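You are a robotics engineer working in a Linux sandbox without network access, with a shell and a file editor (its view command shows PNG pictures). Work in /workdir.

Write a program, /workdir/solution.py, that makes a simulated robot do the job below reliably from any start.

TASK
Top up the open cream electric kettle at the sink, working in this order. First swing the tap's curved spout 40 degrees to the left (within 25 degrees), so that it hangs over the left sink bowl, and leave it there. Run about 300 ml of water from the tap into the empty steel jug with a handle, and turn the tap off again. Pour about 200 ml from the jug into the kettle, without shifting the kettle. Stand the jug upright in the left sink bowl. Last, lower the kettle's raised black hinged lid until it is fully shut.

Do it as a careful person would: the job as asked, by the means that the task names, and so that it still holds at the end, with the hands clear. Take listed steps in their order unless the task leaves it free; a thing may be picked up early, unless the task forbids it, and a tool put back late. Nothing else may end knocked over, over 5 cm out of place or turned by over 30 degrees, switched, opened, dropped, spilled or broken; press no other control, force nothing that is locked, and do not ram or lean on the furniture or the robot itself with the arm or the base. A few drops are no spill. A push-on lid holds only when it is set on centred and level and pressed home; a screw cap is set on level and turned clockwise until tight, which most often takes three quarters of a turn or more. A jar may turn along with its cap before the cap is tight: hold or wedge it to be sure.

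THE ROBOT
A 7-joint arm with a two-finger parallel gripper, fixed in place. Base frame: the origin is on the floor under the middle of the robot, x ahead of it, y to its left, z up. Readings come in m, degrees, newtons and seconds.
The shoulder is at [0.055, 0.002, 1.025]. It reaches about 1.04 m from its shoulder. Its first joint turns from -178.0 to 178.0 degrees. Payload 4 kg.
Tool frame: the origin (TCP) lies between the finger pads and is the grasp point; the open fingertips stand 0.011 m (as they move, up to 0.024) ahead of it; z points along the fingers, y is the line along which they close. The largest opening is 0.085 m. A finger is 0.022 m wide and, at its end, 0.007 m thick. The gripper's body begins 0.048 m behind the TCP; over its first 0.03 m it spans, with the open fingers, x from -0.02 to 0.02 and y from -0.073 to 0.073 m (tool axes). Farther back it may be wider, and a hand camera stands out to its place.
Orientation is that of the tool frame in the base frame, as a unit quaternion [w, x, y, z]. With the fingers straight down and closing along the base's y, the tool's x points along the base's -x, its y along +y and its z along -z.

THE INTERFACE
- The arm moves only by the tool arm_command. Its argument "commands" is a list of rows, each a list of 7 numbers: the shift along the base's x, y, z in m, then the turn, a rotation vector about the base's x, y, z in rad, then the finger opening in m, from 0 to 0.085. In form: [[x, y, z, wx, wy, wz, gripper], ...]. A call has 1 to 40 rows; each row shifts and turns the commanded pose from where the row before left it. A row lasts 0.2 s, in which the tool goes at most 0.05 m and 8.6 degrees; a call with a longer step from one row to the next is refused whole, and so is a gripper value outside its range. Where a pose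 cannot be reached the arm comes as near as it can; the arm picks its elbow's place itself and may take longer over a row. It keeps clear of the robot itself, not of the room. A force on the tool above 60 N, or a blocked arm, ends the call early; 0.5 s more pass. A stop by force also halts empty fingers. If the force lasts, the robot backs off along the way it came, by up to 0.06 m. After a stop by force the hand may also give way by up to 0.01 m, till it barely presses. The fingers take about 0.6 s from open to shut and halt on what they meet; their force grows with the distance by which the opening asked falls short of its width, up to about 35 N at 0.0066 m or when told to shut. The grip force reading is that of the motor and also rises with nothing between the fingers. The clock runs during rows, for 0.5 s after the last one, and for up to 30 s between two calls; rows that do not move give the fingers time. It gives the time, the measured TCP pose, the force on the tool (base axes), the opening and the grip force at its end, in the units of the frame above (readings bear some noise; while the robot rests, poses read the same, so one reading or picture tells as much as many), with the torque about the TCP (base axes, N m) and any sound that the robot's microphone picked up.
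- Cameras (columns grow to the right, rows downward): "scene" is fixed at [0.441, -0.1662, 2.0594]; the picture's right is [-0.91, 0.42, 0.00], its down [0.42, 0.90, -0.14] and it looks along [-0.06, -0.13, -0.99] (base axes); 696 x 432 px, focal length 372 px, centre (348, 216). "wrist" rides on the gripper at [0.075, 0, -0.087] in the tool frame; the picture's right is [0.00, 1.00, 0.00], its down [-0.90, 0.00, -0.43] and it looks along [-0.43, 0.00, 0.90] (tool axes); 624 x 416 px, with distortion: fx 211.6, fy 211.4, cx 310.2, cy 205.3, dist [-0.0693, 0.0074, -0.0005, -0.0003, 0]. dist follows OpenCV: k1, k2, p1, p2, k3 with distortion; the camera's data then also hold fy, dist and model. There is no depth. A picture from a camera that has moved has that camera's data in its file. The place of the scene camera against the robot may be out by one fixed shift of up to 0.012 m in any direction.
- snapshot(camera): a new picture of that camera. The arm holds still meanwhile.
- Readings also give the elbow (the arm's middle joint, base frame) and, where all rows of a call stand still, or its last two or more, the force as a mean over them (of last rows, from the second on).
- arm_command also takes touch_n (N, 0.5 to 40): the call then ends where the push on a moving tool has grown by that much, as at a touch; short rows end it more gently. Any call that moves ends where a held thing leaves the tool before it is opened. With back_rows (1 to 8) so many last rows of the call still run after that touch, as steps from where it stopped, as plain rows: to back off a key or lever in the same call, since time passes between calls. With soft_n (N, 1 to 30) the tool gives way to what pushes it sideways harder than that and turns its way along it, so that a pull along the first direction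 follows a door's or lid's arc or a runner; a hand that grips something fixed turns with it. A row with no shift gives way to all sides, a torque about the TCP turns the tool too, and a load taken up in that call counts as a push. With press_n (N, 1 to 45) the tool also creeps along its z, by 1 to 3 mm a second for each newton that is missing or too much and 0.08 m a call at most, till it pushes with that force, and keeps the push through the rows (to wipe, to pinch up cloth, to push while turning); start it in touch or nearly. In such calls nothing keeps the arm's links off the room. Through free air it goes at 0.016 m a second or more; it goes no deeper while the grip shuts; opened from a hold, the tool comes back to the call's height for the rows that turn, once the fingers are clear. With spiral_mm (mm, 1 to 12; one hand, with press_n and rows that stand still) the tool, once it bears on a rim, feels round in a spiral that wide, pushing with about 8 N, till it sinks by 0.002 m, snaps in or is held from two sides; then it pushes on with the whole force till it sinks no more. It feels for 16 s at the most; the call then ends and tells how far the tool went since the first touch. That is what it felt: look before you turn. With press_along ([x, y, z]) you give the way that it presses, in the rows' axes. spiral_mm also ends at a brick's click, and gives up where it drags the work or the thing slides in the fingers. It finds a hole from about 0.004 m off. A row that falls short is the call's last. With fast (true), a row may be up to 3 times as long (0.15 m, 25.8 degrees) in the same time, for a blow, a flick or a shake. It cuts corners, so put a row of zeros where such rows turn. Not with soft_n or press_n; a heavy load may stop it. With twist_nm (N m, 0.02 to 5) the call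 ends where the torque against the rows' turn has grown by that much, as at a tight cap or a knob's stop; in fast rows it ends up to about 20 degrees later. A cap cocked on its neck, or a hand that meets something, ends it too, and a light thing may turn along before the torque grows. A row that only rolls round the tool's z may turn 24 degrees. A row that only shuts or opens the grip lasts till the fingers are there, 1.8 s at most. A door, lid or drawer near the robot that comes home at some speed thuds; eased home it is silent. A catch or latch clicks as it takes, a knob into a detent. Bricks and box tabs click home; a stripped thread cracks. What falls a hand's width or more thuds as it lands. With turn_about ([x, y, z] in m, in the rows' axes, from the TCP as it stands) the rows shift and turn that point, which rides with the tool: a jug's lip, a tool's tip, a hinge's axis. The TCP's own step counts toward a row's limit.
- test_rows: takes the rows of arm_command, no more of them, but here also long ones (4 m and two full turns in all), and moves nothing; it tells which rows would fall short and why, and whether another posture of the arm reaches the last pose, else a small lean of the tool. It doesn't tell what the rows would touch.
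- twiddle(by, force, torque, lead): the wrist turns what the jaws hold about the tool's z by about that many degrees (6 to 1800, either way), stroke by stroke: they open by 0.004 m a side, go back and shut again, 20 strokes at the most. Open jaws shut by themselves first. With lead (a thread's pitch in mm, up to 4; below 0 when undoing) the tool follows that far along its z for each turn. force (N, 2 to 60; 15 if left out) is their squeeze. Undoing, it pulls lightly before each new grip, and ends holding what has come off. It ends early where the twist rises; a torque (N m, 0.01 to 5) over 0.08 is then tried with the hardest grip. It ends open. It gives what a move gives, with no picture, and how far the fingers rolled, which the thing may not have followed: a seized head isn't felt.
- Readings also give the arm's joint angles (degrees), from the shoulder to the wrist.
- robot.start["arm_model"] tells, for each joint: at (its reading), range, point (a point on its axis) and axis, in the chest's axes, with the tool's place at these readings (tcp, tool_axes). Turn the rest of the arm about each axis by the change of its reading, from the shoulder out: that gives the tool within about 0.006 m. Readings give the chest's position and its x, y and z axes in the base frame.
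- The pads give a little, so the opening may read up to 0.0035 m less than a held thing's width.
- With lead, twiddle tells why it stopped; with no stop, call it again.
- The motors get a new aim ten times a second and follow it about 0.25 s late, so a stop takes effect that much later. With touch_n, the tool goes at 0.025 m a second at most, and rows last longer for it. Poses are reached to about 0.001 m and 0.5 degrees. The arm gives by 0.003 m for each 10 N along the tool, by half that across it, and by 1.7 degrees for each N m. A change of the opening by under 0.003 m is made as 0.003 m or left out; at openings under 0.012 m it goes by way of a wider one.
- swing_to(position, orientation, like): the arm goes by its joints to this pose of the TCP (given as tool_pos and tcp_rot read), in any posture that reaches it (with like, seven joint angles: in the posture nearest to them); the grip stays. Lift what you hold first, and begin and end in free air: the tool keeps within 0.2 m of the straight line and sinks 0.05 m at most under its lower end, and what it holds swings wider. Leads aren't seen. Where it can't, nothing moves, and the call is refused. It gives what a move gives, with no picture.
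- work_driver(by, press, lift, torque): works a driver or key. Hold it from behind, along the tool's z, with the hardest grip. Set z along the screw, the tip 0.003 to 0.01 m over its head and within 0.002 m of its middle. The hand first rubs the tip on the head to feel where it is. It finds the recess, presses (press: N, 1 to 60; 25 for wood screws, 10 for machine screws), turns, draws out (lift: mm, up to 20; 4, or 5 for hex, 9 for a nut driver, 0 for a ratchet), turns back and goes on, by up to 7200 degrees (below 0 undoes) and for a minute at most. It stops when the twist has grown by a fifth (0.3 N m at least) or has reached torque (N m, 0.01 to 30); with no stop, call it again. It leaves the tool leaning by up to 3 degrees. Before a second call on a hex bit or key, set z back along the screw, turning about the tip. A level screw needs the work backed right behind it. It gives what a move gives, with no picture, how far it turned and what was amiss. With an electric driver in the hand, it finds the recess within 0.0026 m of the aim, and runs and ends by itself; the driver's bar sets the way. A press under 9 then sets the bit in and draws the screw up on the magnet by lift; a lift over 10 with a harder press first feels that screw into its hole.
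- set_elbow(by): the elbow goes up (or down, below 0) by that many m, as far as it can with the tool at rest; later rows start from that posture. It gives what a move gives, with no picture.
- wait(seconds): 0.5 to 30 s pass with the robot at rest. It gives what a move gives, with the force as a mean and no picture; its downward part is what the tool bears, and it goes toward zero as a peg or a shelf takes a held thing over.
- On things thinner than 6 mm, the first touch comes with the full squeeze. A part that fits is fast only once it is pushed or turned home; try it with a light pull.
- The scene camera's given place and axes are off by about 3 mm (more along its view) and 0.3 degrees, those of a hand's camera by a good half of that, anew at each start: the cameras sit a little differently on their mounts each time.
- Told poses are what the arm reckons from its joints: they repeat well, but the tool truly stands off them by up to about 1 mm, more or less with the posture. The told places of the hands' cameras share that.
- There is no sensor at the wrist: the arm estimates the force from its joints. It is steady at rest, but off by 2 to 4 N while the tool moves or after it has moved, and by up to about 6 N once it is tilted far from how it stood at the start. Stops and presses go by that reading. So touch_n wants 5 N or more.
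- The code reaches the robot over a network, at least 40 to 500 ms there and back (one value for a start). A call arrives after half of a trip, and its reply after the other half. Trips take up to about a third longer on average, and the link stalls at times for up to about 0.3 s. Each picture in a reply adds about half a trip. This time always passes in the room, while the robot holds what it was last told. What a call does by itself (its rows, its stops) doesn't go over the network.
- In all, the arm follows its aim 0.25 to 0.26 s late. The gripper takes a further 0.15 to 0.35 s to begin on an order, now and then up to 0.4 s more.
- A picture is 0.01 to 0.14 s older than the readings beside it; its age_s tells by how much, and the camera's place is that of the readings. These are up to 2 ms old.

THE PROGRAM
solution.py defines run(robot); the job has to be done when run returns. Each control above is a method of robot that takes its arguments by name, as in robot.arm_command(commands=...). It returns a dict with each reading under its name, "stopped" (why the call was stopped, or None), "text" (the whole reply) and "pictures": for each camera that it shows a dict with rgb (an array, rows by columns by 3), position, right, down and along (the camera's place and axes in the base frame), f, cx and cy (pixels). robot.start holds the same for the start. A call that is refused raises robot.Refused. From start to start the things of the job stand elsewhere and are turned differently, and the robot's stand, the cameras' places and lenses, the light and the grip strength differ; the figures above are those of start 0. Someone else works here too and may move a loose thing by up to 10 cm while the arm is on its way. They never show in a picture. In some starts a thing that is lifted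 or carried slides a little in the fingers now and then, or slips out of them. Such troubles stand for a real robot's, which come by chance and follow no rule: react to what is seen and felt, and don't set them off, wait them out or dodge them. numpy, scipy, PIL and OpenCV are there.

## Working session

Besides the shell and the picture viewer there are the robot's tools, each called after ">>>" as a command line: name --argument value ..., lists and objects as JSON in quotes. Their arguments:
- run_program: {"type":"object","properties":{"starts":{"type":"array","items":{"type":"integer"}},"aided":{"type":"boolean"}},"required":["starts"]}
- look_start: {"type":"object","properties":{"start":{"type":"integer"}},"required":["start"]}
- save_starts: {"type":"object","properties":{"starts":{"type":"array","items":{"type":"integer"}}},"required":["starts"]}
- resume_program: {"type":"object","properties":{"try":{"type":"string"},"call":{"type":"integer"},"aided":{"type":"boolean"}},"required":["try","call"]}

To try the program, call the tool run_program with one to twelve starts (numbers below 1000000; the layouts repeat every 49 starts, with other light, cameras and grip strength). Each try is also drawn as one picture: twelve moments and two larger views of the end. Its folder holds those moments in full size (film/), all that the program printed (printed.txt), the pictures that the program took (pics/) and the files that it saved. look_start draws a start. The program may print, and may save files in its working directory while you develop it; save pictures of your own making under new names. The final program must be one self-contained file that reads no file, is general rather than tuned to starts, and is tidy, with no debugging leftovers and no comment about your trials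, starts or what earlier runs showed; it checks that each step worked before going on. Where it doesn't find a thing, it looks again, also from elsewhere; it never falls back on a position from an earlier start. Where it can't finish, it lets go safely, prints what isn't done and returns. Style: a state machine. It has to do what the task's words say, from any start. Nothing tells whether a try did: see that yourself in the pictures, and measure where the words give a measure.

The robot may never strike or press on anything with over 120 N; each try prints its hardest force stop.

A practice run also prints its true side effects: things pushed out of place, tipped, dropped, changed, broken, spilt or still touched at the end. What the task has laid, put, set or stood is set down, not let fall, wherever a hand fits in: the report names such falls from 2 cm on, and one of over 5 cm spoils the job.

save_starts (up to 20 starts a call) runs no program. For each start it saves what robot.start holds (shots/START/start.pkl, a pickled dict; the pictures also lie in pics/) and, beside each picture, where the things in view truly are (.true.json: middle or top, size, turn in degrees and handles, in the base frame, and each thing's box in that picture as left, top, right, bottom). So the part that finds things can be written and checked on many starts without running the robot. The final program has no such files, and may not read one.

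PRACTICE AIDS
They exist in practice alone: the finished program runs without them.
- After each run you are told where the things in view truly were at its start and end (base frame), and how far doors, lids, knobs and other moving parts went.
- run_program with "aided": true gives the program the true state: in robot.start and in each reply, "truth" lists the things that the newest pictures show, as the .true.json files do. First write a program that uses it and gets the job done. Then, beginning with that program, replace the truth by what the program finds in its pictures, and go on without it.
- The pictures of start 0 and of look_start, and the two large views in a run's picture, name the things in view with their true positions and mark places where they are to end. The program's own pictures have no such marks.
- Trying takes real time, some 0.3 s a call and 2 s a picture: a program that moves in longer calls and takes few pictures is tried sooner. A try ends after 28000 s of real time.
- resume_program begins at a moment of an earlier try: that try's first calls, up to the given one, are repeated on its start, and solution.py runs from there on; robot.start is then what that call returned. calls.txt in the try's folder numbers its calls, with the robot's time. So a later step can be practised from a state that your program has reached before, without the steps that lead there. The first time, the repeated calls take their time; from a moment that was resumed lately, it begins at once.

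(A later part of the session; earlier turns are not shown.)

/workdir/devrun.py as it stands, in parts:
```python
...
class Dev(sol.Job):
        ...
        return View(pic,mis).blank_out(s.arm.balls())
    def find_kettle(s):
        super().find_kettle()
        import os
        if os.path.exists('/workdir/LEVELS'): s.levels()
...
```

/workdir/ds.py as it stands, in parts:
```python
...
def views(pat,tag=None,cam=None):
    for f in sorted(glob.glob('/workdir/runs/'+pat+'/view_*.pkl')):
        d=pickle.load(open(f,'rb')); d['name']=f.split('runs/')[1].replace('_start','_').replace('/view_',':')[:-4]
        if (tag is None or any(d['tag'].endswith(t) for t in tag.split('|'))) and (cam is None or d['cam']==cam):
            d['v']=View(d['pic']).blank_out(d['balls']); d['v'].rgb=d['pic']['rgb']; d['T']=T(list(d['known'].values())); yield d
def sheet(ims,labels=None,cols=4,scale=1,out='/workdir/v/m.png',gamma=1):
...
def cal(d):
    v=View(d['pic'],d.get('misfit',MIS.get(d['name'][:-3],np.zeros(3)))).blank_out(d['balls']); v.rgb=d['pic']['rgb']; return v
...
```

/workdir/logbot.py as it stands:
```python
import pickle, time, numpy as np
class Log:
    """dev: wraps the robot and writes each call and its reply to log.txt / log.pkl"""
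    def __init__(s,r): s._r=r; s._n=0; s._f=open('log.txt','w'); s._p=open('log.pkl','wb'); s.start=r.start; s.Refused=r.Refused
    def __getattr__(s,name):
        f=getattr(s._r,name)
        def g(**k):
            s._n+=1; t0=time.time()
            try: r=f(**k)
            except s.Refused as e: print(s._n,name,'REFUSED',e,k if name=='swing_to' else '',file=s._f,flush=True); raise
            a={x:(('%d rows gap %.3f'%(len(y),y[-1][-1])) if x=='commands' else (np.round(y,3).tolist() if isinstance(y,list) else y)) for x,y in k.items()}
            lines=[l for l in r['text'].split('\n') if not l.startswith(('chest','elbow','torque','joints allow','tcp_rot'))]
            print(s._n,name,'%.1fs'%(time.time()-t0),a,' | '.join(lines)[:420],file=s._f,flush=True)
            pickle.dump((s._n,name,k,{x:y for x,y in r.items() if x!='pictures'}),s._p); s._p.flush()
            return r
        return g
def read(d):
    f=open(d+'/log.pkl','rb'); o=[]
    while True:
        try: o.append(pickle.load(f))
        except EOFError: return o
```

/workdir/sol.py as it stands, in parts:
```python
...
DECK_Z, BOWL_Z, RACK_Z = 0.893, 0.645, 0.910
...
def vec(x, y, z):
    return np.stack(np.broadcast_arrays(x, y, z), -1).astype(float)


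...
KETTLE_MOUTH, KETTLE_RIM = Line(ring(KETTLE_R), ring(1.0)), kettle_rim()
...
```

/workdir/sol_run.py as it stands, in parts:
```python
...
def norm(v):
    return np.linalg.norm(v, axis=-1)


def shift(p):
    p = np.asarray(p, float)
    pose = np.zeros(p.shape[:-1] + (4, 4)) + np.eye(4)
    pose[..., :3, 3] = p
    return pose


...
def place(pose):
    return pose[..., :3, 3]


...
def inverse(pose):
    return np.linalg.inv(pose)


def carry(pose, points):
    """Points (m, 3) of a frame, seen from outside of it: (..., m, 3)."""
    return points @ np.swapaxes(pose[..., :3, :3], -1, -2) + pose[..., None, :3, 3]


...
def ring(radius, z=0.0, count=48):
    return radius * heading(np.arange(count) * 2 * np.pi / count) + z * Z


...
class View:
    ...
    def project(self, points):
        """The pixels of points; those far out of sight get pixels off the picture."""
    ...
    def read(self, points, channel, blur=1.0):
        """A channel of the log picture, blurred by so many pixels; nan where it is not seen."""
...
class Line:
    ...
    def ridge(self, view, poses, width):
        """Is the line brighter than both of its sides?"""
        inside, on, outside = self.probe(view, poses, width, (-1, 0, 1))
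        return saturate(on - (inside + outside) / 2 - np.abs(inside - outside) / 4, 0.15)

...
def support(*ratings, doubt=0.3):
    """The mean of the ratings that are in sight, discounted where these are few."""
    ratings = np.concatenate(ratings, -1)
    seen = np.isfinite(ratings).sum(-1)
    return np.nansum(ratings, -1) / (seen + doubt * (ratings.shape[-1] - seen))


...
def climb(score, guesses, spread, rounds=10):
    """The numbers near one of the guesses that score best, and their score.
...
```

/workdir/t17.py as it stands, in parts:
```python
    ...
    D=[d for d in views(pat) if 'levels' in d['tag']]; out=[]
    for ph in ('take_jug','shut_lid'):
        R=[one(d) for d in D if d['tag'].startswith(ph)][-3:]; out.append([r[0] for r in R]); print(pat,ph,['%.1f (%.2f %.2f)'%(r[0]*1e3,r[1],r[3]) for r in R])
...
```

View /workdir/v/m.png

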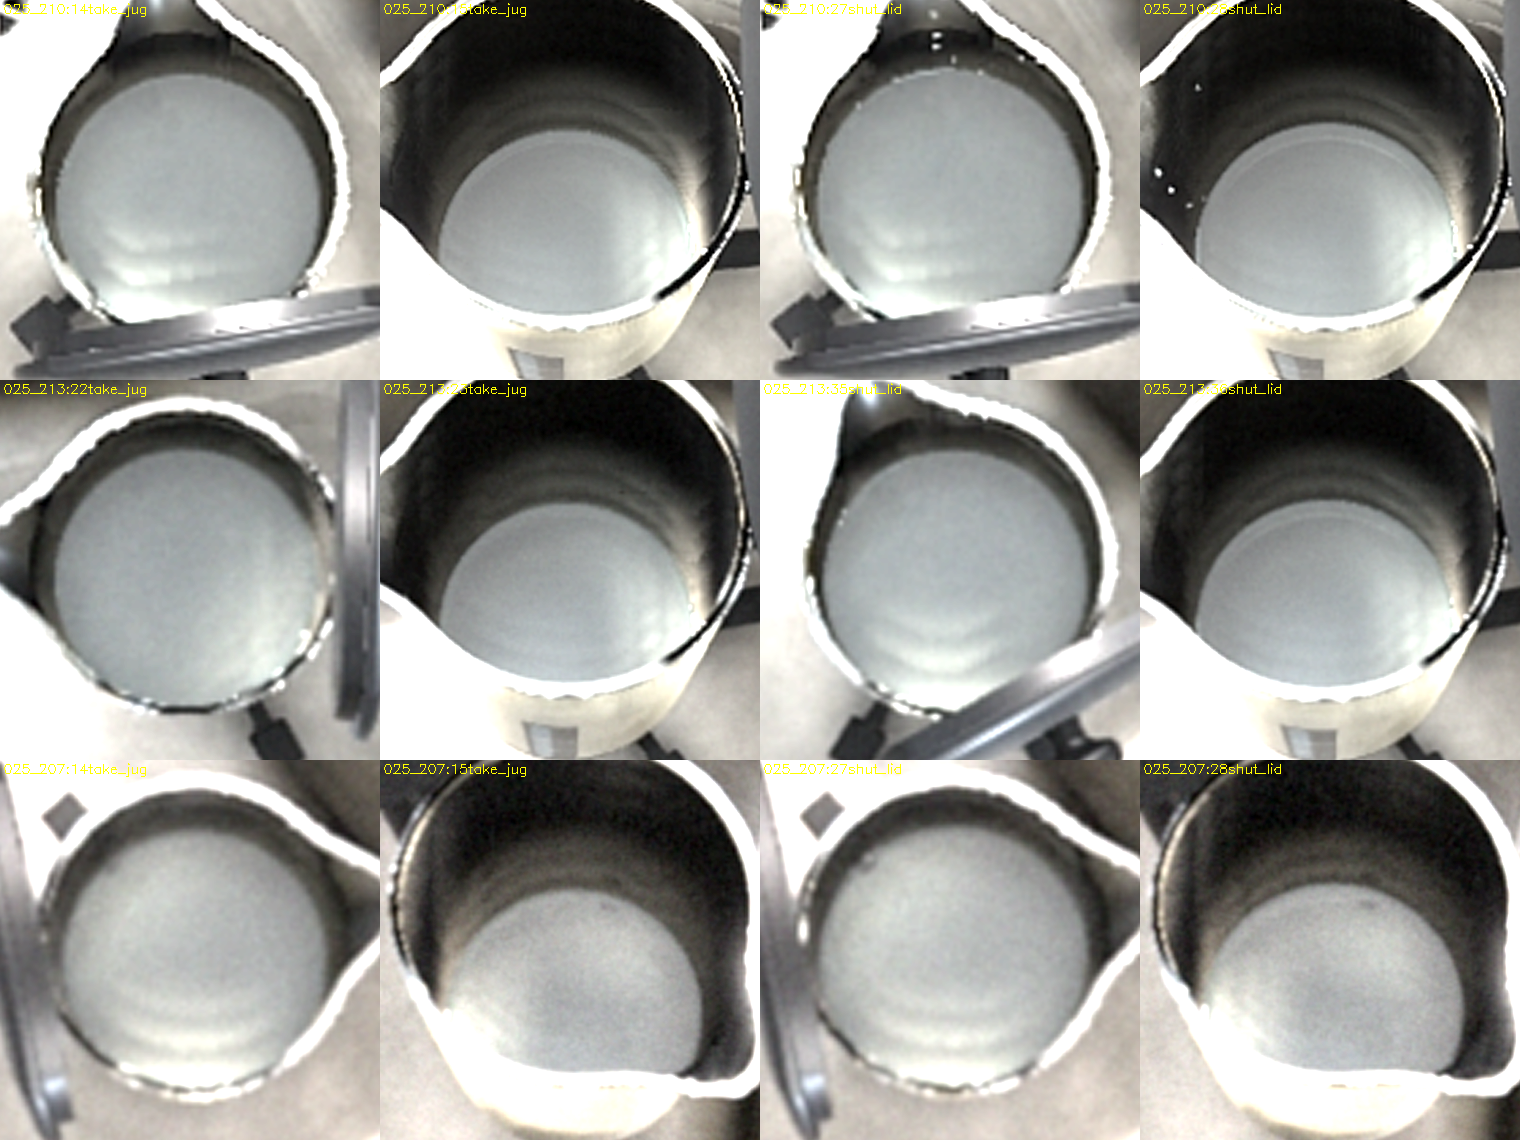

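```bash
cd /workdir && export OMP_NUM_THREADS=1 OPENBLAS_NUM_THREADS=1; cat > t18.py <<'E'
from ds import *
import sys
ar=ring(1.0,0,120)
def reg(d):
    v=cal(d); K=d['kettle']
    n,_=climb(lambda n:support(KETTLE_RIM.ridge(v,K@shift(vec(n[:,0],n[:,1],0.)),0.002)),[np.zeros(2)],[0.001,0.001],10); return v,K@shift([*n[:2],0])
def edges(v,K):
    # edge points on the plane z=-0.14, by the steepest fall of the linear brightness
    r=np.arange(0.064,0.079,0.0001); P=r[:,None,None]*ar-0.14*Z; eye=carry(inverse(K),v.position[None])[0]
    b=np.exp(v.read(carry(K,P),'bright',0.6)); g=ndimage.gaussian_filter1d(b,6,0,order=1); i=np.nanargmin(np.nan_to_num(g),0)
    p=P[i,np.arange(len(ar))]; m=p+(eye-p)*p[:,2:]/(p-eye)[:,2:]; c=-g[i,np.arange(len(ar))]/b[0]
    ok=(norm(m)<0.0505)&(i>10)&(i<len(r)-10)&(c>0.5*np.nanpercentile(c,75)); return p[ok],eye
def solve(E):
    def res(n):
        return np.concatenate([norm((p+(eye-p)*(n[0]-p[:,2:])/(eye-p)[:,2:])[:,:2])-n[1] for p,eye in E])
    s=optimize.least_squares(res,[-0.14,0.071],loss='cauchy',f_scale=0.0005); return s.x
for pat in sys.argv[1:]:
    D=[d for d in views(pat) if 'find_kettle' in d['tag']]; out=[]
    for ph in ('take_jug','shut_lid'):
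        E=[edges(*reg(d)) for d in [d for d in D if d['tag'].startswith(ph)][-4:]]; n=solve(E); out.append(n); print(pat,ph,(n*1e3).round(1),[len(e[0]) for e in E])
    a,b=out; print('   gained ml %.0f'%(np.pi*(b[0]-a[0])*(a[1]**2+a[1]*b[1]+b[1]**2)/3*1e6))
E
python3 t18.py 025_start207 025_start210 025_start212 025_start213
```

```text
025_start207 take_jug [-146.6   72.2] [65, 53, 56, 54]
025_start207 shut_lid [-142.7   73.7] [63, 52, 55, 53]
   gained ml 65
025_start210 take_jug [-152.7   73.7] [64, 53, 39, 41]
025_start210 shut_lid [-143.6   73.7] [64, 49, 39, 40]
   gained ml 154
025_start212 take_jug [-136.8   68.4] [42, 41, 39, 49]
025_start212 shut_lid [-143.5   74.4] [65, 40, 38, 48]
   gained ml -106
025_start213 take_jug [-149.6   73. ] [55, 49, 22, 42]
025_start213 shut_lid [-138.8   72. ] [63, 48, 40, 40]
   gained ml 178
```

```bash
cd /workdir && export OMP_NUM_THREADS=1 OPENBLAS_NUM_THREADS=1; python3 - <<'E'
from ds import *
ims=[];lab=[]
for pat in ('025_start207','025_start212','025_start210'):
    D=[d for d in views(pat) if d['tag'].startswith('shut_lid')]
    D0=[d for d in views(pat) if d['tag'].startswith('take_jug.find_kettle')][-4:]
    for d in [D0[0],D[0],D[1],D[3]]:
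        v=cal(d); k=d['kettle']; g=np.linspace(-.2,.2,380); P=vec(*np.meshgrid(g,-g),0.)@d['sink'][:3,:3].T+[*place(k)[:2],BOWL_Z]
        px=v.project(P).astype(np.float32); ims.append(cv2.remap(v.rgb,px[...,0],px[...,1],cv2.INTER_CUBIC)); lab.append(d['name'])
sheet(ims,lab,cols=4,gamma=0.8)
E
```

```text
(no output)
```

View /workdir/v/m.png

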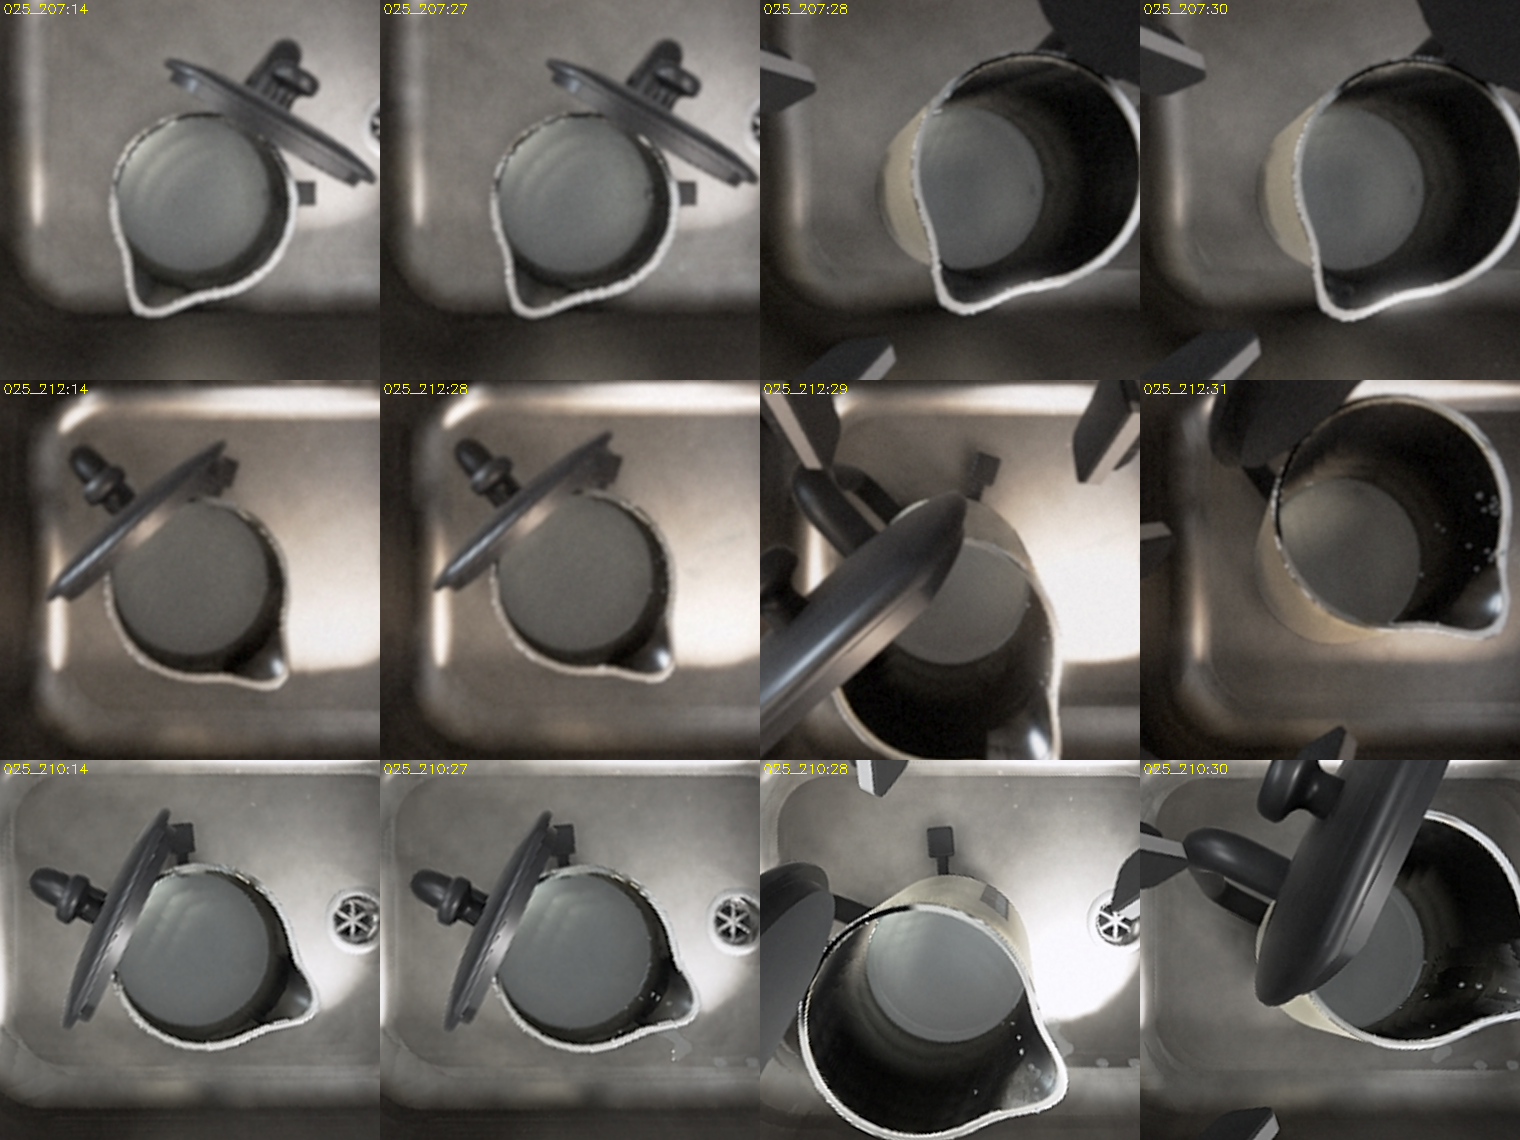

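```bash
cd /workdir; wc -l src/*.py; cat build.sh; cat final.py; cat devrun.py; ls
```

```text
  224 src/a_head.py
  328 src/b_see.py
  479 src/c_plan.py
  302 src/d_ways.py
  501 src/e_job.py
 1834 total
cd /workdir; cat src/*.py > sol.py
import re
s=open('/workdir/sol.py').read()
s=s.replace("\n\ndef debug(*values):\n    pass\n","")
s=''.join(l for l in s.splitlines(True) if not re.match(r'\s*debug\(',l))
assert 'debug' not in s
open('/workdir/final_solution.py','w').write(s)
import sys; sys.path.insert(0,'/workdir')
import pickle, numpy as np, importlib.util, shutil, time
shutil.copy('/workdir/sol_run.py','sol_used.py')
spec=importlib.util.spec_from_file_location('sol','/workdir/sol_run.py'); sol=importlib.util.module_from_spec(spec); sys.modules['sol']=sol; spec.loader.exec_module(sol)
from sol import *
from logbot import Log
from mock import T
np.set_printoptions(precision=3,suppress=True,linewidth=200)
F=open('dbg.txt','w')
def debug(*a): print('   ',*[x if isinstance(x,str) else np.round(x,3) for x in a],file=F,flush=True)
sol.debug=debug
class Dev(sol.Job):
    n=0
    def __init__(s,robot):
        super().__init__(robot); s.known={t['name']:t for t in robot.start.get('truth',[])}
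    def view(s,camera='wrist'):
        r=s.robot.snapshot(camera=camera); pic=r['pictures'][camera]; s.known.update({t['name']:t for t in r.get('truth',[])})
        f=sys._getframe(1); names=[]
        while f and f.f_code.co_name!='run': names.append(f.f_code.co_name); f=f.f_back
        tag='.'.join(n for n in names[::-1] if n!='g'); s.n+=1
        mis=s.misfit if camera=='wrist' and s.misfit is not None else np.zeros(3)
        pickle.dump(dict(pic=dict(pic),balls=s.arm.balls(),tool=s.arm.tool,grip=s.arm.grip,truth=r.get('truth'),known=dict(s.known),tag=tag,cam=camera,sink=s.room.sink,jug=s.room.jug,kettle=s.room.kettle,time=s.arm.reading['time'],misfit=mis,in_jug=s.in_jug),open('view_%02d.pkl'%s.n,'wb'))
        t=T(list(s.known.values())); o=''
        for k,x in (('sink',s.room.sink),('jug',s.room.jug if s.arm.grip is None else s.arm.tool@s.arm.grip),('kettle',s.room.kettle)):
            if x is not None and k in t: e=inverse(t[k])@x; o+=' %s %s'%(k,np.append(place(e)*1e3,yaw_of(e)/DEG).round(0))
        print('view',s.n,'call',s.robot._n,'t=%.0f'%s.arm.reading['time'],'w=%.4f'%s.arm.width,tag,camera,o,file=F,flush=True)
        return View(pic,mis).blank_out(s.arm.balls())
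    def find_kettle(s):
        super().find_kettle()
        import os
        if os.path.exists('/workdir/LEVELS'): s.levels()
    def levels(s):
        k=s.room.kettle
        for a in (-45,0,45):
            az=yaw_of(k)+a*DEG
            if abs(wrap(az-outward(s.arm,place(k))))>100*DEG: az=outward(s.arm,place(k))+(a*1.5)*DEG
            try: s.look_at(place(k),0.19,24*DEG,20*DEG,wrap(az-outward(s.arm,place(k))))
            except s.troubles as e: print('levels',e,file=F)
for st in State:
    if st is not State.DONE:
        def mk(name):
            def g(s):
                print('==',name,'call',s.robot._n,'t=%.0f'%s.arm.reading['time'],'in_jug %.0f poured %.0f flow %.1f swing %.1f'%(s.in_jug,s.poured,s.flow,s.room.swing/DEG),file=F,flush=True)
                try: return getattr(sol.Job,name)(s)
                except Exception as e: print('!!',repr(e),file=F,flush=True); raise
            return g
        setattr(Dev,st.name.lower(),mk(st.name.lower()))
def run(robot): Dev(Log(robot)).run()
__pycache__
aided.py
build.sh
cam.py
dev.py
devrun.py
devrun_plain.py
ds.py
exp_pour.py
exp_slide.py
final.py
final_solution.py
kin.py
logbot.py
mock.py
mont.py
pics
runs
shots
sol.py
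sol_run.py
solution.py
src
src_old
start0
t1.py
t10.py
t11.py
t12.py
t13.py
t14.py
t15.py
t16.py
t17.py
t18.py
t2.py
t3.py
t4.py
t5.py
t6.py
t7.py
t8.py
t9.py
tab.py
v
```

```bash
cd /workdir; cat src/e_job.py
```

```text
# ---------------------------------------------------------------- the job

JUG_HAUNTS = np.array([[-0.25, 0.58, RACK_Z], [-0.25, 0.2, BOWL_Z], [-0.3, 0.76, RACK_Z],
                       [-0.32, 0.42, RACK_Z], [-0.33, 0.28, BOWL_Z], [-0.2, 0.12, BOWL_Z]])


class State(enum.Enum):
    SURVEY = "find the sink"
    SWING_SPOUT = "swing the spout"
    FIND_JUG = "find the jug"
    FETCH_JUG = "pick up the jug"
    PLACE_JUG = "stand the jug in the left bowl"
    RUN_WATER = "run the water"
    SHUT_TAP = "turn the tap off"
    GAUGE_JUG = "gauge the water in the jug"
    TAKE_JUG = "take the full jug"
    CARRY_JUG = "carry the jug to the kettle"
    POUR = "pour into the kettle"
    SHUT_LID = "shut the lid"
    RECOVER = "get clear"
    DONE = "end"


class Job:
    """Each state is a method that does its step, checks it and returns the next state.

    A step that fails raises a Setback. The job then gets the hand clear, looks afresh and
    goes on from what is still to be done.
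    """

    SETBACKS_PER_STATE = 6

    def __init__(self, robot):
        self.robot = robot
        self.troubles = (Setback, robot.Refused)
        self.setbacks = collections.Counter()
        self.room = Room()
        self.arm = Arm(robot, self.room)
        self.misfit = None  # of the hand's camera
        self.way_back, self.free_gap = [], WIDE  # how the hand gets out of where it works
        self.lever_pitch = None  # while the fingers are on the lever
        self.pinched = None  # the grip on the jug as it was taken
        self.loose_pinches = 0
        self.pour_numbers, self.way = None, None
        self.flow, self.tap_seconds = TAP_FLOW, 0.0
        self.in_jug, self.poured = 0.0, 0.0
        self.gauged, self.pouring = True, False  # whether these are seen, or reckoned for a pour
        self.overtilt = 3.6 * DEG  # a brisk pour ends before all that could run out has done so

    def run(self):
        state = State.SURVEY
        while state is not State.DONE:
            self.arm.variety = 0.4 * self.setbacks[state]
            try:
                state = getattr(self, state.name.lower())()
            except self.troubles as trouble:
                print(f"Trying to {state.value}: {trouble}.")
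                self.setbacks[state] += 1
                state = State.RECOVER if self.setbacks[state] <= self.SETBACKS_PER_STATE else State.DONE
        self.withdraw()
        self.report()

    # What is done so far.

    @property
    def swung(self):
        return abs(self.room.swing - SPOUT_SWING) < 8 * DEG

    @property
    def filled(self):
        return self.in_jug + self.poured > FILL_ML - 25

    @property
    def poured_enough(self):
        return self.poured > POUR_ML - 20

    @property
    def jug_spot(self):
        return place(inverse(self.room.sink) @ self.room.jug)

    @property
    def jug_in_bowl(self):
        return (self.room.jug is not None and self.jug_spot[2] < DECK_Z
                and bowl_depth(self.jug_spot, LEFT_BOWL) > JUG_R)

    @property
    def jug_under_tap(self):
        return self.jug_in_bowl and norm((self.jug_spot - stream_foot(self.room.swing))[:2]) < 0.02

    def book(self, volume):
        """Note the ml seen in the jug. What is missing after a pour is in the kettle."""
        if self.pouring:
            self.poured += self.in_jug - volume
        self.in_jug, self.tap_seconds, self.gauged, self.pouring = volume, 0.0, True, False

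    def next_step(self):
        """What comes next, with the hand empty and the jug seen standing."""
        if not self.jug_in_bowl:
            return State.FETCH_JUG
        if not self.gauged:
            return State.GAUGE_JUG
        if self.poured_enough:
            return State.SHUT_LID
        if self.filled:
            return State.TAKE_JUG
        return State.RUN_WATER if self.jug_under_tap else State.FETCH_JUG

    # Looking.

    def view(self, camera="wrist"):
        picture = self.robot.snapshot(camera=camera)["pictures"][camera]
        known = camera == "wrist" and self.misfit is not None
        return View(picture, self.misfit if known else np.zeros(3)).blank_out(self.arm.balls())

    def look_at(self, target, distance, slant=0.0, high=8 * DEG, aside=0.0):
        arm = self.arm
        arm.set_gap(WIDE)
        arm.transfer(*plan_view(arm, target, outward(arm, target) + aside, distance, slant, high))
        return self.view()

    def jug_shift(self, view, limit=0.012):
        """How far off its known place the jug stands, which may be a little."""
        room = self.room
        rim = jug_rim(view, room.sink, place(room.jug))
        if rim is None:
            raise Setback("the jug is not where it was")
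        step = rim - place(room.jug)
        room.jug = shift(step) @ room.jug
        if norm(step) > limit:
            raise Setback("the jug has moved")
        return step

    def find_kettle(self):
        room = self.room
        middle = place(room.sink @ shift([*RIGHT_BOWL, KETTLE_Z]))
        last = middle if room.kettle is None else place(room.kettle)
        for spot, aside in ((last, 0.0), (middle, 35 * DEG), (last, -35 * DEG)):
            kettle = open_kettle(self.look_at(spot, 0.3, 5 * DEG, aside=aside), room.sink)
            if kettle is not None and norm(place(kettle) - spot) > 0.06:
                room.kettle = kettle
                kettle = open_kettle(self.look_at(place(kettle), 0.3, 5 * DEG), room.sink)
            if kettle is not None:
                room.kettle = kettle
                return
        raise Setback("the open kettle is not to be seen")

    def check_kettle(self, view):
        """Object if the kettle shows clearly, but not where it was."""
        if self.arm.grip is not None:
            view.blank_out(jug_balls(self.arm.tool @ self.arm.grip))
        kettle = open_kettle(view, self.room.sink)
        if kettle is not None and norm(place(kettle) - place(self.room.kettle)) > 0.015:
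            self.room.kettle = shift(place(kettle) - place(self.room.kettle)) @ self.room.kettle
            raise Setback("the kettle has moved")

    def check_grip(self):
        """Follow the jug if it has slid in the fingers. Gives the view, and the jug's pose in it."""
        arm = self.arm
        if not arm.pinching:
            raise Setback("the jug has left the fingers")
        view = self.view()
        grip = held_jug(view, arm.tool, arm.grip, self.in_jug)
        if grip is None:
            raise Setback("the jug does not show in the fingers")
        step, rotvec = difference(arm.grip, grip)
        if norm(step) > 0.008 or norm(rotvec) > 5 * DEG:
            arm.grip = grip
        return view, arm.tool @ grip

    def slid(self, distance, angle):
        """Has the jug's wall slid or turned by more than this since it was pinched?"""
        step, rotvec = difference(inverse(self.pinched), inverse(self.arm.grip))
        return step[2] > distance or norm(rotvec) > angle

    def check_firm_grip(self):
        view, _ = self.check_grip()
        if self.slid(PINCH_DEPTH, 15 * DEG):
            raise Setback("the jug has slid too far in the fingers")
        return view

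    # Parts of steps.

    def back_out(self):
        route, self.way_back = self.way_back, []
        self.arm.move(*route, speed=0.1, spin_rate=20 * DEG)

    def reach_in(self, posture, entry, gap):
        self.arm.set_gap(gap)
        self.arm.transfer(posture, entry)
        self.way_back, self.free_gap = [entry], gap

    def release(self):
        """Leave as the hand came in."""
        self.lever_pitch = None
        if self.way_back:
            self.arm.set_gap(self.free_gap)
            self.back_out()

    def pick_up(self, posture, hand):
        arm, room = self.arm, self.room
        self.reach_in(posture, raised(hand, OVER_RIM), ASTRIDE)
        hand = shift(self.jug_shift(self.view())) @ hand
        if arm.feel(raised(hand, OVER_RIM - 0.015), hand, force=8):
            raise Setback("the fingers met something on the way down")
        arm.set_gap(SHUT)
        if not arm.pinching:
            raise Setback("the jug's wall is not between the fingers")
        self.pinched = arm.grip = inverse(hand) @ room.jug
        self.way_back = []
        leeway = 1 + self.loose_pinches / 2
        for jug in [raised(room.jug, TRIAL_LIFT)] + [lifted(room, room.jug)] * (not self.jug_in_bowl):
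            arm.move(jug @ inverse(self.pinched), speed=0.06)
            self.check_grip()
            if self.slid(0.008 * leeway, 7 * DEG * leeway):
                self.loose_pinches += 1
                arm.move(shift(place(raised(room.jug, 0.015)) - place(arm.jug)) @ arm.aim, speed=0.06)
                self.lower_jug(0.07)
                self.let_go()
                raise Setback("the jug gives way in the fingers")

    def lower_jug(self, depth):
        """Lower the jug until it stands, by so much at most."""
        if not self.arm.feel(raised(self.arm.aim, -depth), force=6, speed=0.015 + depth / 40):
            raise Setback("the jug met nothing to stand on")

    def let_go(self):
        """Open the fingers, and raise them off the jug as far as there is room."""
        arm = self.arm
        self.room.jug, arm.grip = None, None
        arm.set_gap(ASTRIDE)
        heights = OVER_RIM * np.array([1.0, 0.7, 0.4, 0.0])
        trial = Rehearsal(arm, -100 * heights).follow([raised(arm.aim, heights)], ASTRIDE, margin=0.0)
        self.way_back = [raised(arm.aim, heights[trial.best("over the jug")[0]])]
        self.back_out()

    def lever_at(self, opening):
        return lever_grip(self.room, self.lever_pitch, opening)

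    def lever_opening(self):
        """The lever's opening, going by the fingers that hold it."""
        return bearing(place(inverse(self.room.sink @ lever_frame(0.0)) @ self.arm.tool))

    def grasp_lever(self):
        arm, room = self.arm, self.room
        posture, self.lever_pitch = plan_lever(arm)
        self.reach_in(posture, backed(self.lever_at(room.lever), 0.09), 0.03)
        if arm.feel(self.lever_at(room.lever - 2 * DEG), force=10):
            raise Setback("the fingers met something beside the lever")
        arm.set_gap(SHUT)
        if not arm.pinching:
            raise Setback("the lever is not between the fingers")

    def tilt_jug(self, tilt):
        arm = self.arm
        tilts = np.linspace(tilt_of(arm.jug), tilt, 5)[1:]
        self.way.grip = arm.grip
        arm.move(*map(self.way.hand, tilts), speed=0.06, spin_rate=10 * DEG)

    def held_readings(self):
        """The ml in the held jug, read at one tilt after another."""
        for tilt in Pours.FIRST_TILT - np.array([0, 5, 9]) * DEG:
            self.tilt_jug(tilt)
            self.arm.pause(2.0)
            yield water_in(*self.check_grip())

    def standing_readings(self):
        """The ml in the standing jug, read from one side after another."""
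        for aside in np.array([0, 35, -35]) * DEG:
            view = self.look_at(place(self.room.jug), 0.14, 38 * DEG, 28 * DEG, aside)
            self.jug_shift(view)
            yield water_in(view, self.room.jug)

    # The states.

    def survey(self):
        arm, room = self.arm, self.room
        scene = self.view("scene")
        views = [scene, self.view()] if self.setbacks else [scene]
        sink = sink_from_afar(views, arm.kinematics.shoulder)
        if sink is None:
            arm.move(raised(arm.aim, 0.05) @ turn(Z, 30 * DEG))
            raise Setback("the sink's bowls are not to be seen")
        room.sink, rim = sink, jug_rim(scene, sink)
        room.jug = None if rim is None else shift(rim)
        views = []
        for y, azimuth in ((0.17, -40 * DEG), (-0.19, 50 * DEG)):
            target = place(sink @ shift([-0.24, y, 0.86]))
            aside = wrap(yaw_of(sink) + azimuth - outward(arm, target))
            views.append(self.look_at(target, 0.36, 5 * DEG, 0.0, aside))
        room.sink, self.misfit = sink_from_near(views, sink)
        room.kettle = open_kettle(views[-1], room.sink)
        if room.kettle is None:
            self.find_kettle()
        return State.SWING_SPOUT

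    def swing_spout(self):
        arm, room = self.arm, self.room
        posture, grips = plan_swing(arm)
        self.reach_in(posture, backed(grips[0], 0.08), 0.06)
        if arm.feel(grips[0], force=10):
            raise Setback("the fingers met something beside the spout")
        arm.set_gap(0.015)
        if not 0.019 < arm.width < 0.028:
            raise Setback("the spout is not between the fingers")
        arm.run_rows(arm.rows_through(grips[1:], 0.06, 35 * DEG))
        self.way_back = [backed(arm.aim, 0.08)]
        if 0.019 < arm.width < 0.028:
            room.swing = wrap(SPOUT_AT_REST - bearing(place(inverse(room.sink) @ arm.tool)))
        if not self.swung:
            raise Setback("the spout did not follow")
        self.release()
        return State.FIND_JUG

    def find_jug(self):
        """Look down on where the jug was last, and else on wherever it may stand."""
        room = self.room
        spots = carry(room.sink, JUG_HAUNTS + JUG_HEIGHT * Z)
        spots = list(spots[np.argsort(norm((spots - place(self.arm.tool))[:, :2]))])
        aside = [0.0, 35 * DEG, -35 * DEG][self.setbacks[State.FIND_JUG] % 3]
        for spot in ([] if room.jug is None else [place(room.jug)]) + spots:
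            view = self.look_at(spot, 0.22, aside=aside)
            rim = jug_rim(view, room.sink)
            if rim is not None and norm(rim - spot) > 0.03:
                room.jug = shift(rim)
                view = self.look_at(rim, 0.22, aside=aside)
                rim = jug_rim(view, room.sink, rim)
            if rim is not None:
                room.jug = shift(rim) @ turn(Z, handle_yaw(view, rim))
                return self.next_step()
        room.jug = None
        raise Setback("the jug is not to be seen standing")

    def jug_spots(self):
        return JUG_SPOTS if self.poured_enough else [stream_foot(self.room.swing)[:2]]

    def fetch_jug(self):
        self.pick_up(*plan_fetch(self.arm, self.jug_spots()[0]))
        return State.PLACE_JUG

    def place_jug(self):
        arm, room = self.arm, self.room
        self.back_out()
        if DECK_Z < place(arm.jug)[2] < CARRY_Z - 0.005:
            arm.move(lifted(room, arm.jug) @ inverse(arm.grip), speed=0.08)
        if place(arm.jug)[2] > STANDING_Z + 0.012:
            arm.move(*plan_set_down(arm, self.jug_spots())[:-1], speed=0.12, spin_rate=25 * DEG)
            self.check_grip()
        if place(arm.jug)[2] > STANDING_Z + 0.012:
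            arm.move(plan_set_down(arm, self.jug_spots())[-1], speed=0.06)
        for _ in range(3):
            self.lower_jug(0.07)
            if place(arm.jug)[2] < STANDING_Z + 0.008:
                break
        jug = arm.jug
        self.let_go()
        room.jug = planar(*place(jug)[:2], STANDING_Z, yaw_of(jug))
        self.jug_shift(self.view(), 0.02)
        return self.next_step()

    def run_water(self):
        """Open the lever, hold it and bring it back, all in one call, so that the time is exact."""
        arm, room = self.arm, self.room
        self.grasp_lever()
        rim = jug_rim(self.view("scene"), room.sink, place(room.jug))
        if rim is not None and norm((rim - place(room.jug))[:2]) > 0.035:
            raise Setback("the jug is no longer under the spout")
        openings, self.tap_seconds = lever_stroke(min(FILL_ML - self.poured - self.in_jug, 200) / self.flow)
        room.lever, self.gauged = LEVER_OPEN, False
        arm.run_rows([self.lever_at(opening) for opening in openings])
        return State.SHUT_TAP

    def shut_tap(self):
        """Press the lever against its stop."""
        arm, room = self.arm, self.room
        if self.lever_pitch is None:
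            self.grasp_lever()
        room.lever = float(np.clip(self.lever_opening(), DEG, LEVER_OPEN))
        if arm.pinching and room.lever > 3 * DEG:
            arm.move(self.lever_at(0.0), speed=0.05)
        at_stop = arm.pinching and arm.feel(self.lever_at(-10 * DEG), force=6, speed=0.01)
        self.way_back = [backed(arm.aim, 0.09)]
        if not (at_stop and arm.pinching and self.lever_opening() < 1.5 * DEG):
            raise Setback("the lever is not at its stop")
        room.lever = 0.0
        self.release()
        return State.GAUGE_JUG

    def gauge_jug(self):
        volume = agreed(self.standing_readings(), self.in_jug + self.flow * self.tap_seconds)
        if self.tap_seconds > 2 and self.jug_under_tap:
            self.flow = np.clip((volume - self.in_jug) / self.tap_seconds, TAP_FLOW / 2, TAP_FLOW * 2)
        self.book(volume)
        return self.next_step()

    def take_jug(self):
        if self.setbacks[State.TAKE_JUG] > 1 and not self.jug_under_tap:
            return State.FETCH_JUG
        self.find_kettle()
        posture, hand, self.pour_numbers = plan_take(self.arm)
        self.pick_up(posture, hand)
        return State.CARRY_JUG

    def carry_jug(self):
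        arm = self.arm
        jugs = way_up(self.room, yaw_of(arm.jug))
        arm.move(*(jug @ inverse(arm.grip) for jug in jugs), speed=0.1, spin_rate=20 * DEG)
        self.check_firm_grip()
        self.way = plan_pour(arm, self.pour_numbers)
        halfway, hover = self.way.way_there(arm.jug)
        for route in ([plan_lookout(arm, self.way)], [halfway, hover]):
            self.way_back = [halfway]
            arm.move(*route, speed=0.1, spin_rate=20 * DEG)
            self.check_kettle(self.check_firm_grip())
        self.way_back = [hover, halfway]
        return State.POUR

    def pour(self):
        """Tip the jug and bring it back in one brisk call, so that nothing creeps down its wall."""
        arm = self.arm
        self.tilt_jug(Pours.FIRST_TILT)
        self.way_back = [arm.aim] + self.way_back[-2:]
        self.check_firm_grip()
        self.way.grip = arm.grip
        rest = self.in_jug + self.poured - POUR_ML
        last = min(brim_tilt(rest) + self.overtilt, Pours.LAST_TILT)
        self.in_jug, self.poured, self.gauged, self.pouring = rest, POUR_ML, False, True
        arm.run_rows([self.way.hand(tilt) for tilt in pour_stroke(last)])
        self.book(agreed(self.held_readings(), rest))
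        self.overtilt = last - brim_tilt(self.in_jug)
        if self.poured_enough:
            return State.PLACE_JUG
        self.setbacks[State.POUR] += 1
        return State.POUR if self.setbacks[State.POUR] <= self.SETBACKS_PER_STATE else State.DONE

    def shut_lid(self):
        """Stroke the lid down with the fingertips, press it home and look."""
        arm, room = self.arm, self.room
        self.find_kettle()
        posture, route = plan_lid(arm)
        self.reach_in(posture, route[0], SHUT)
        self.check_kettle(self.view())
        arm.sounds = ""
        touched = (arm.feel(*route[1:], force=12)
                   or arm.feel(raised(arm.aim, -0.035), force=7, speed=0.012))
        pressed_home = touched and 0.02 < place(arm.tool)[2] - KETTLE_Z < 0.042
        self.way_back = [raised(arm.aim, 0.1)]
        self.back_out()
        if open_kettle(self.look_at(place(room.kettle), 0.3, 5 * DEG), room.sink) is not None:
            raise Setback("the lid is still up")
        if not (pressed_home or "click" in arm.sounds):
            raise Setback("the lid was neither felt nor heard to shut")
        room.lid = 0.0
        return State.DONE

    def recover(self):
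        arm, room = self.arm, self.room
        if arm.holding_jug:
            return State.PLACE_JUG
        if arm.grip is not None:
            self.gauged = self.gauged and (self.in_jug == 0 or self.poured_enough)
            self.let_go()
        self.release()
        if room.lever > 0:
            return State.SHUT_TAP
        if self.misfit is None:
            return State.SURVEY
        return State.FIND_JUG if self.swung else State.SWING_SPOUT

    # The end.

    def attempt(self, step, *arguments):
        with contextlib.suppress(*self.troubles):
            step(*arguments)

    def withdraw(self):
        """Leave the jug standing, the tap off and the hand clear, as far as that can be done."""
        if self.arm.holding_jug:
            self.attempt(self.place_jug)
        if self.arm.holding_jug:
            self.attempt(self.lower_jug, 0.4)
        if self.arm.grip is not None:
            self.attempt(self.let_go)
        self.attempt(self.release)
        if self.room.lever > 0:
            self.attempt(self.shut_tap)
            self.attempt(self.release)

    def report(self):
        steps = {"swing the spout over the left bowl": self.swung,
                 "run the water into the jug": self.filled,
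                 "turn the tap off": self.room.lever == 0,
                 "pour into the kettle": self.poured_enough,
                 "stand the jug in the left bowl": self.poured_enough and self.jug_in_bowl,
                 "shut the lid": self.room.lid == 0}
        left = [step for step, done in steps.items() if not done]
        print(f"Ran about {self.in_jug + self.poured:.0f} ml and poured about {self.poured:.0f} ml.")
        print("Not done: " + "; ".join(left) + "." if left else "The job is done.")


def run(robot):
    Job(robot).run()
```

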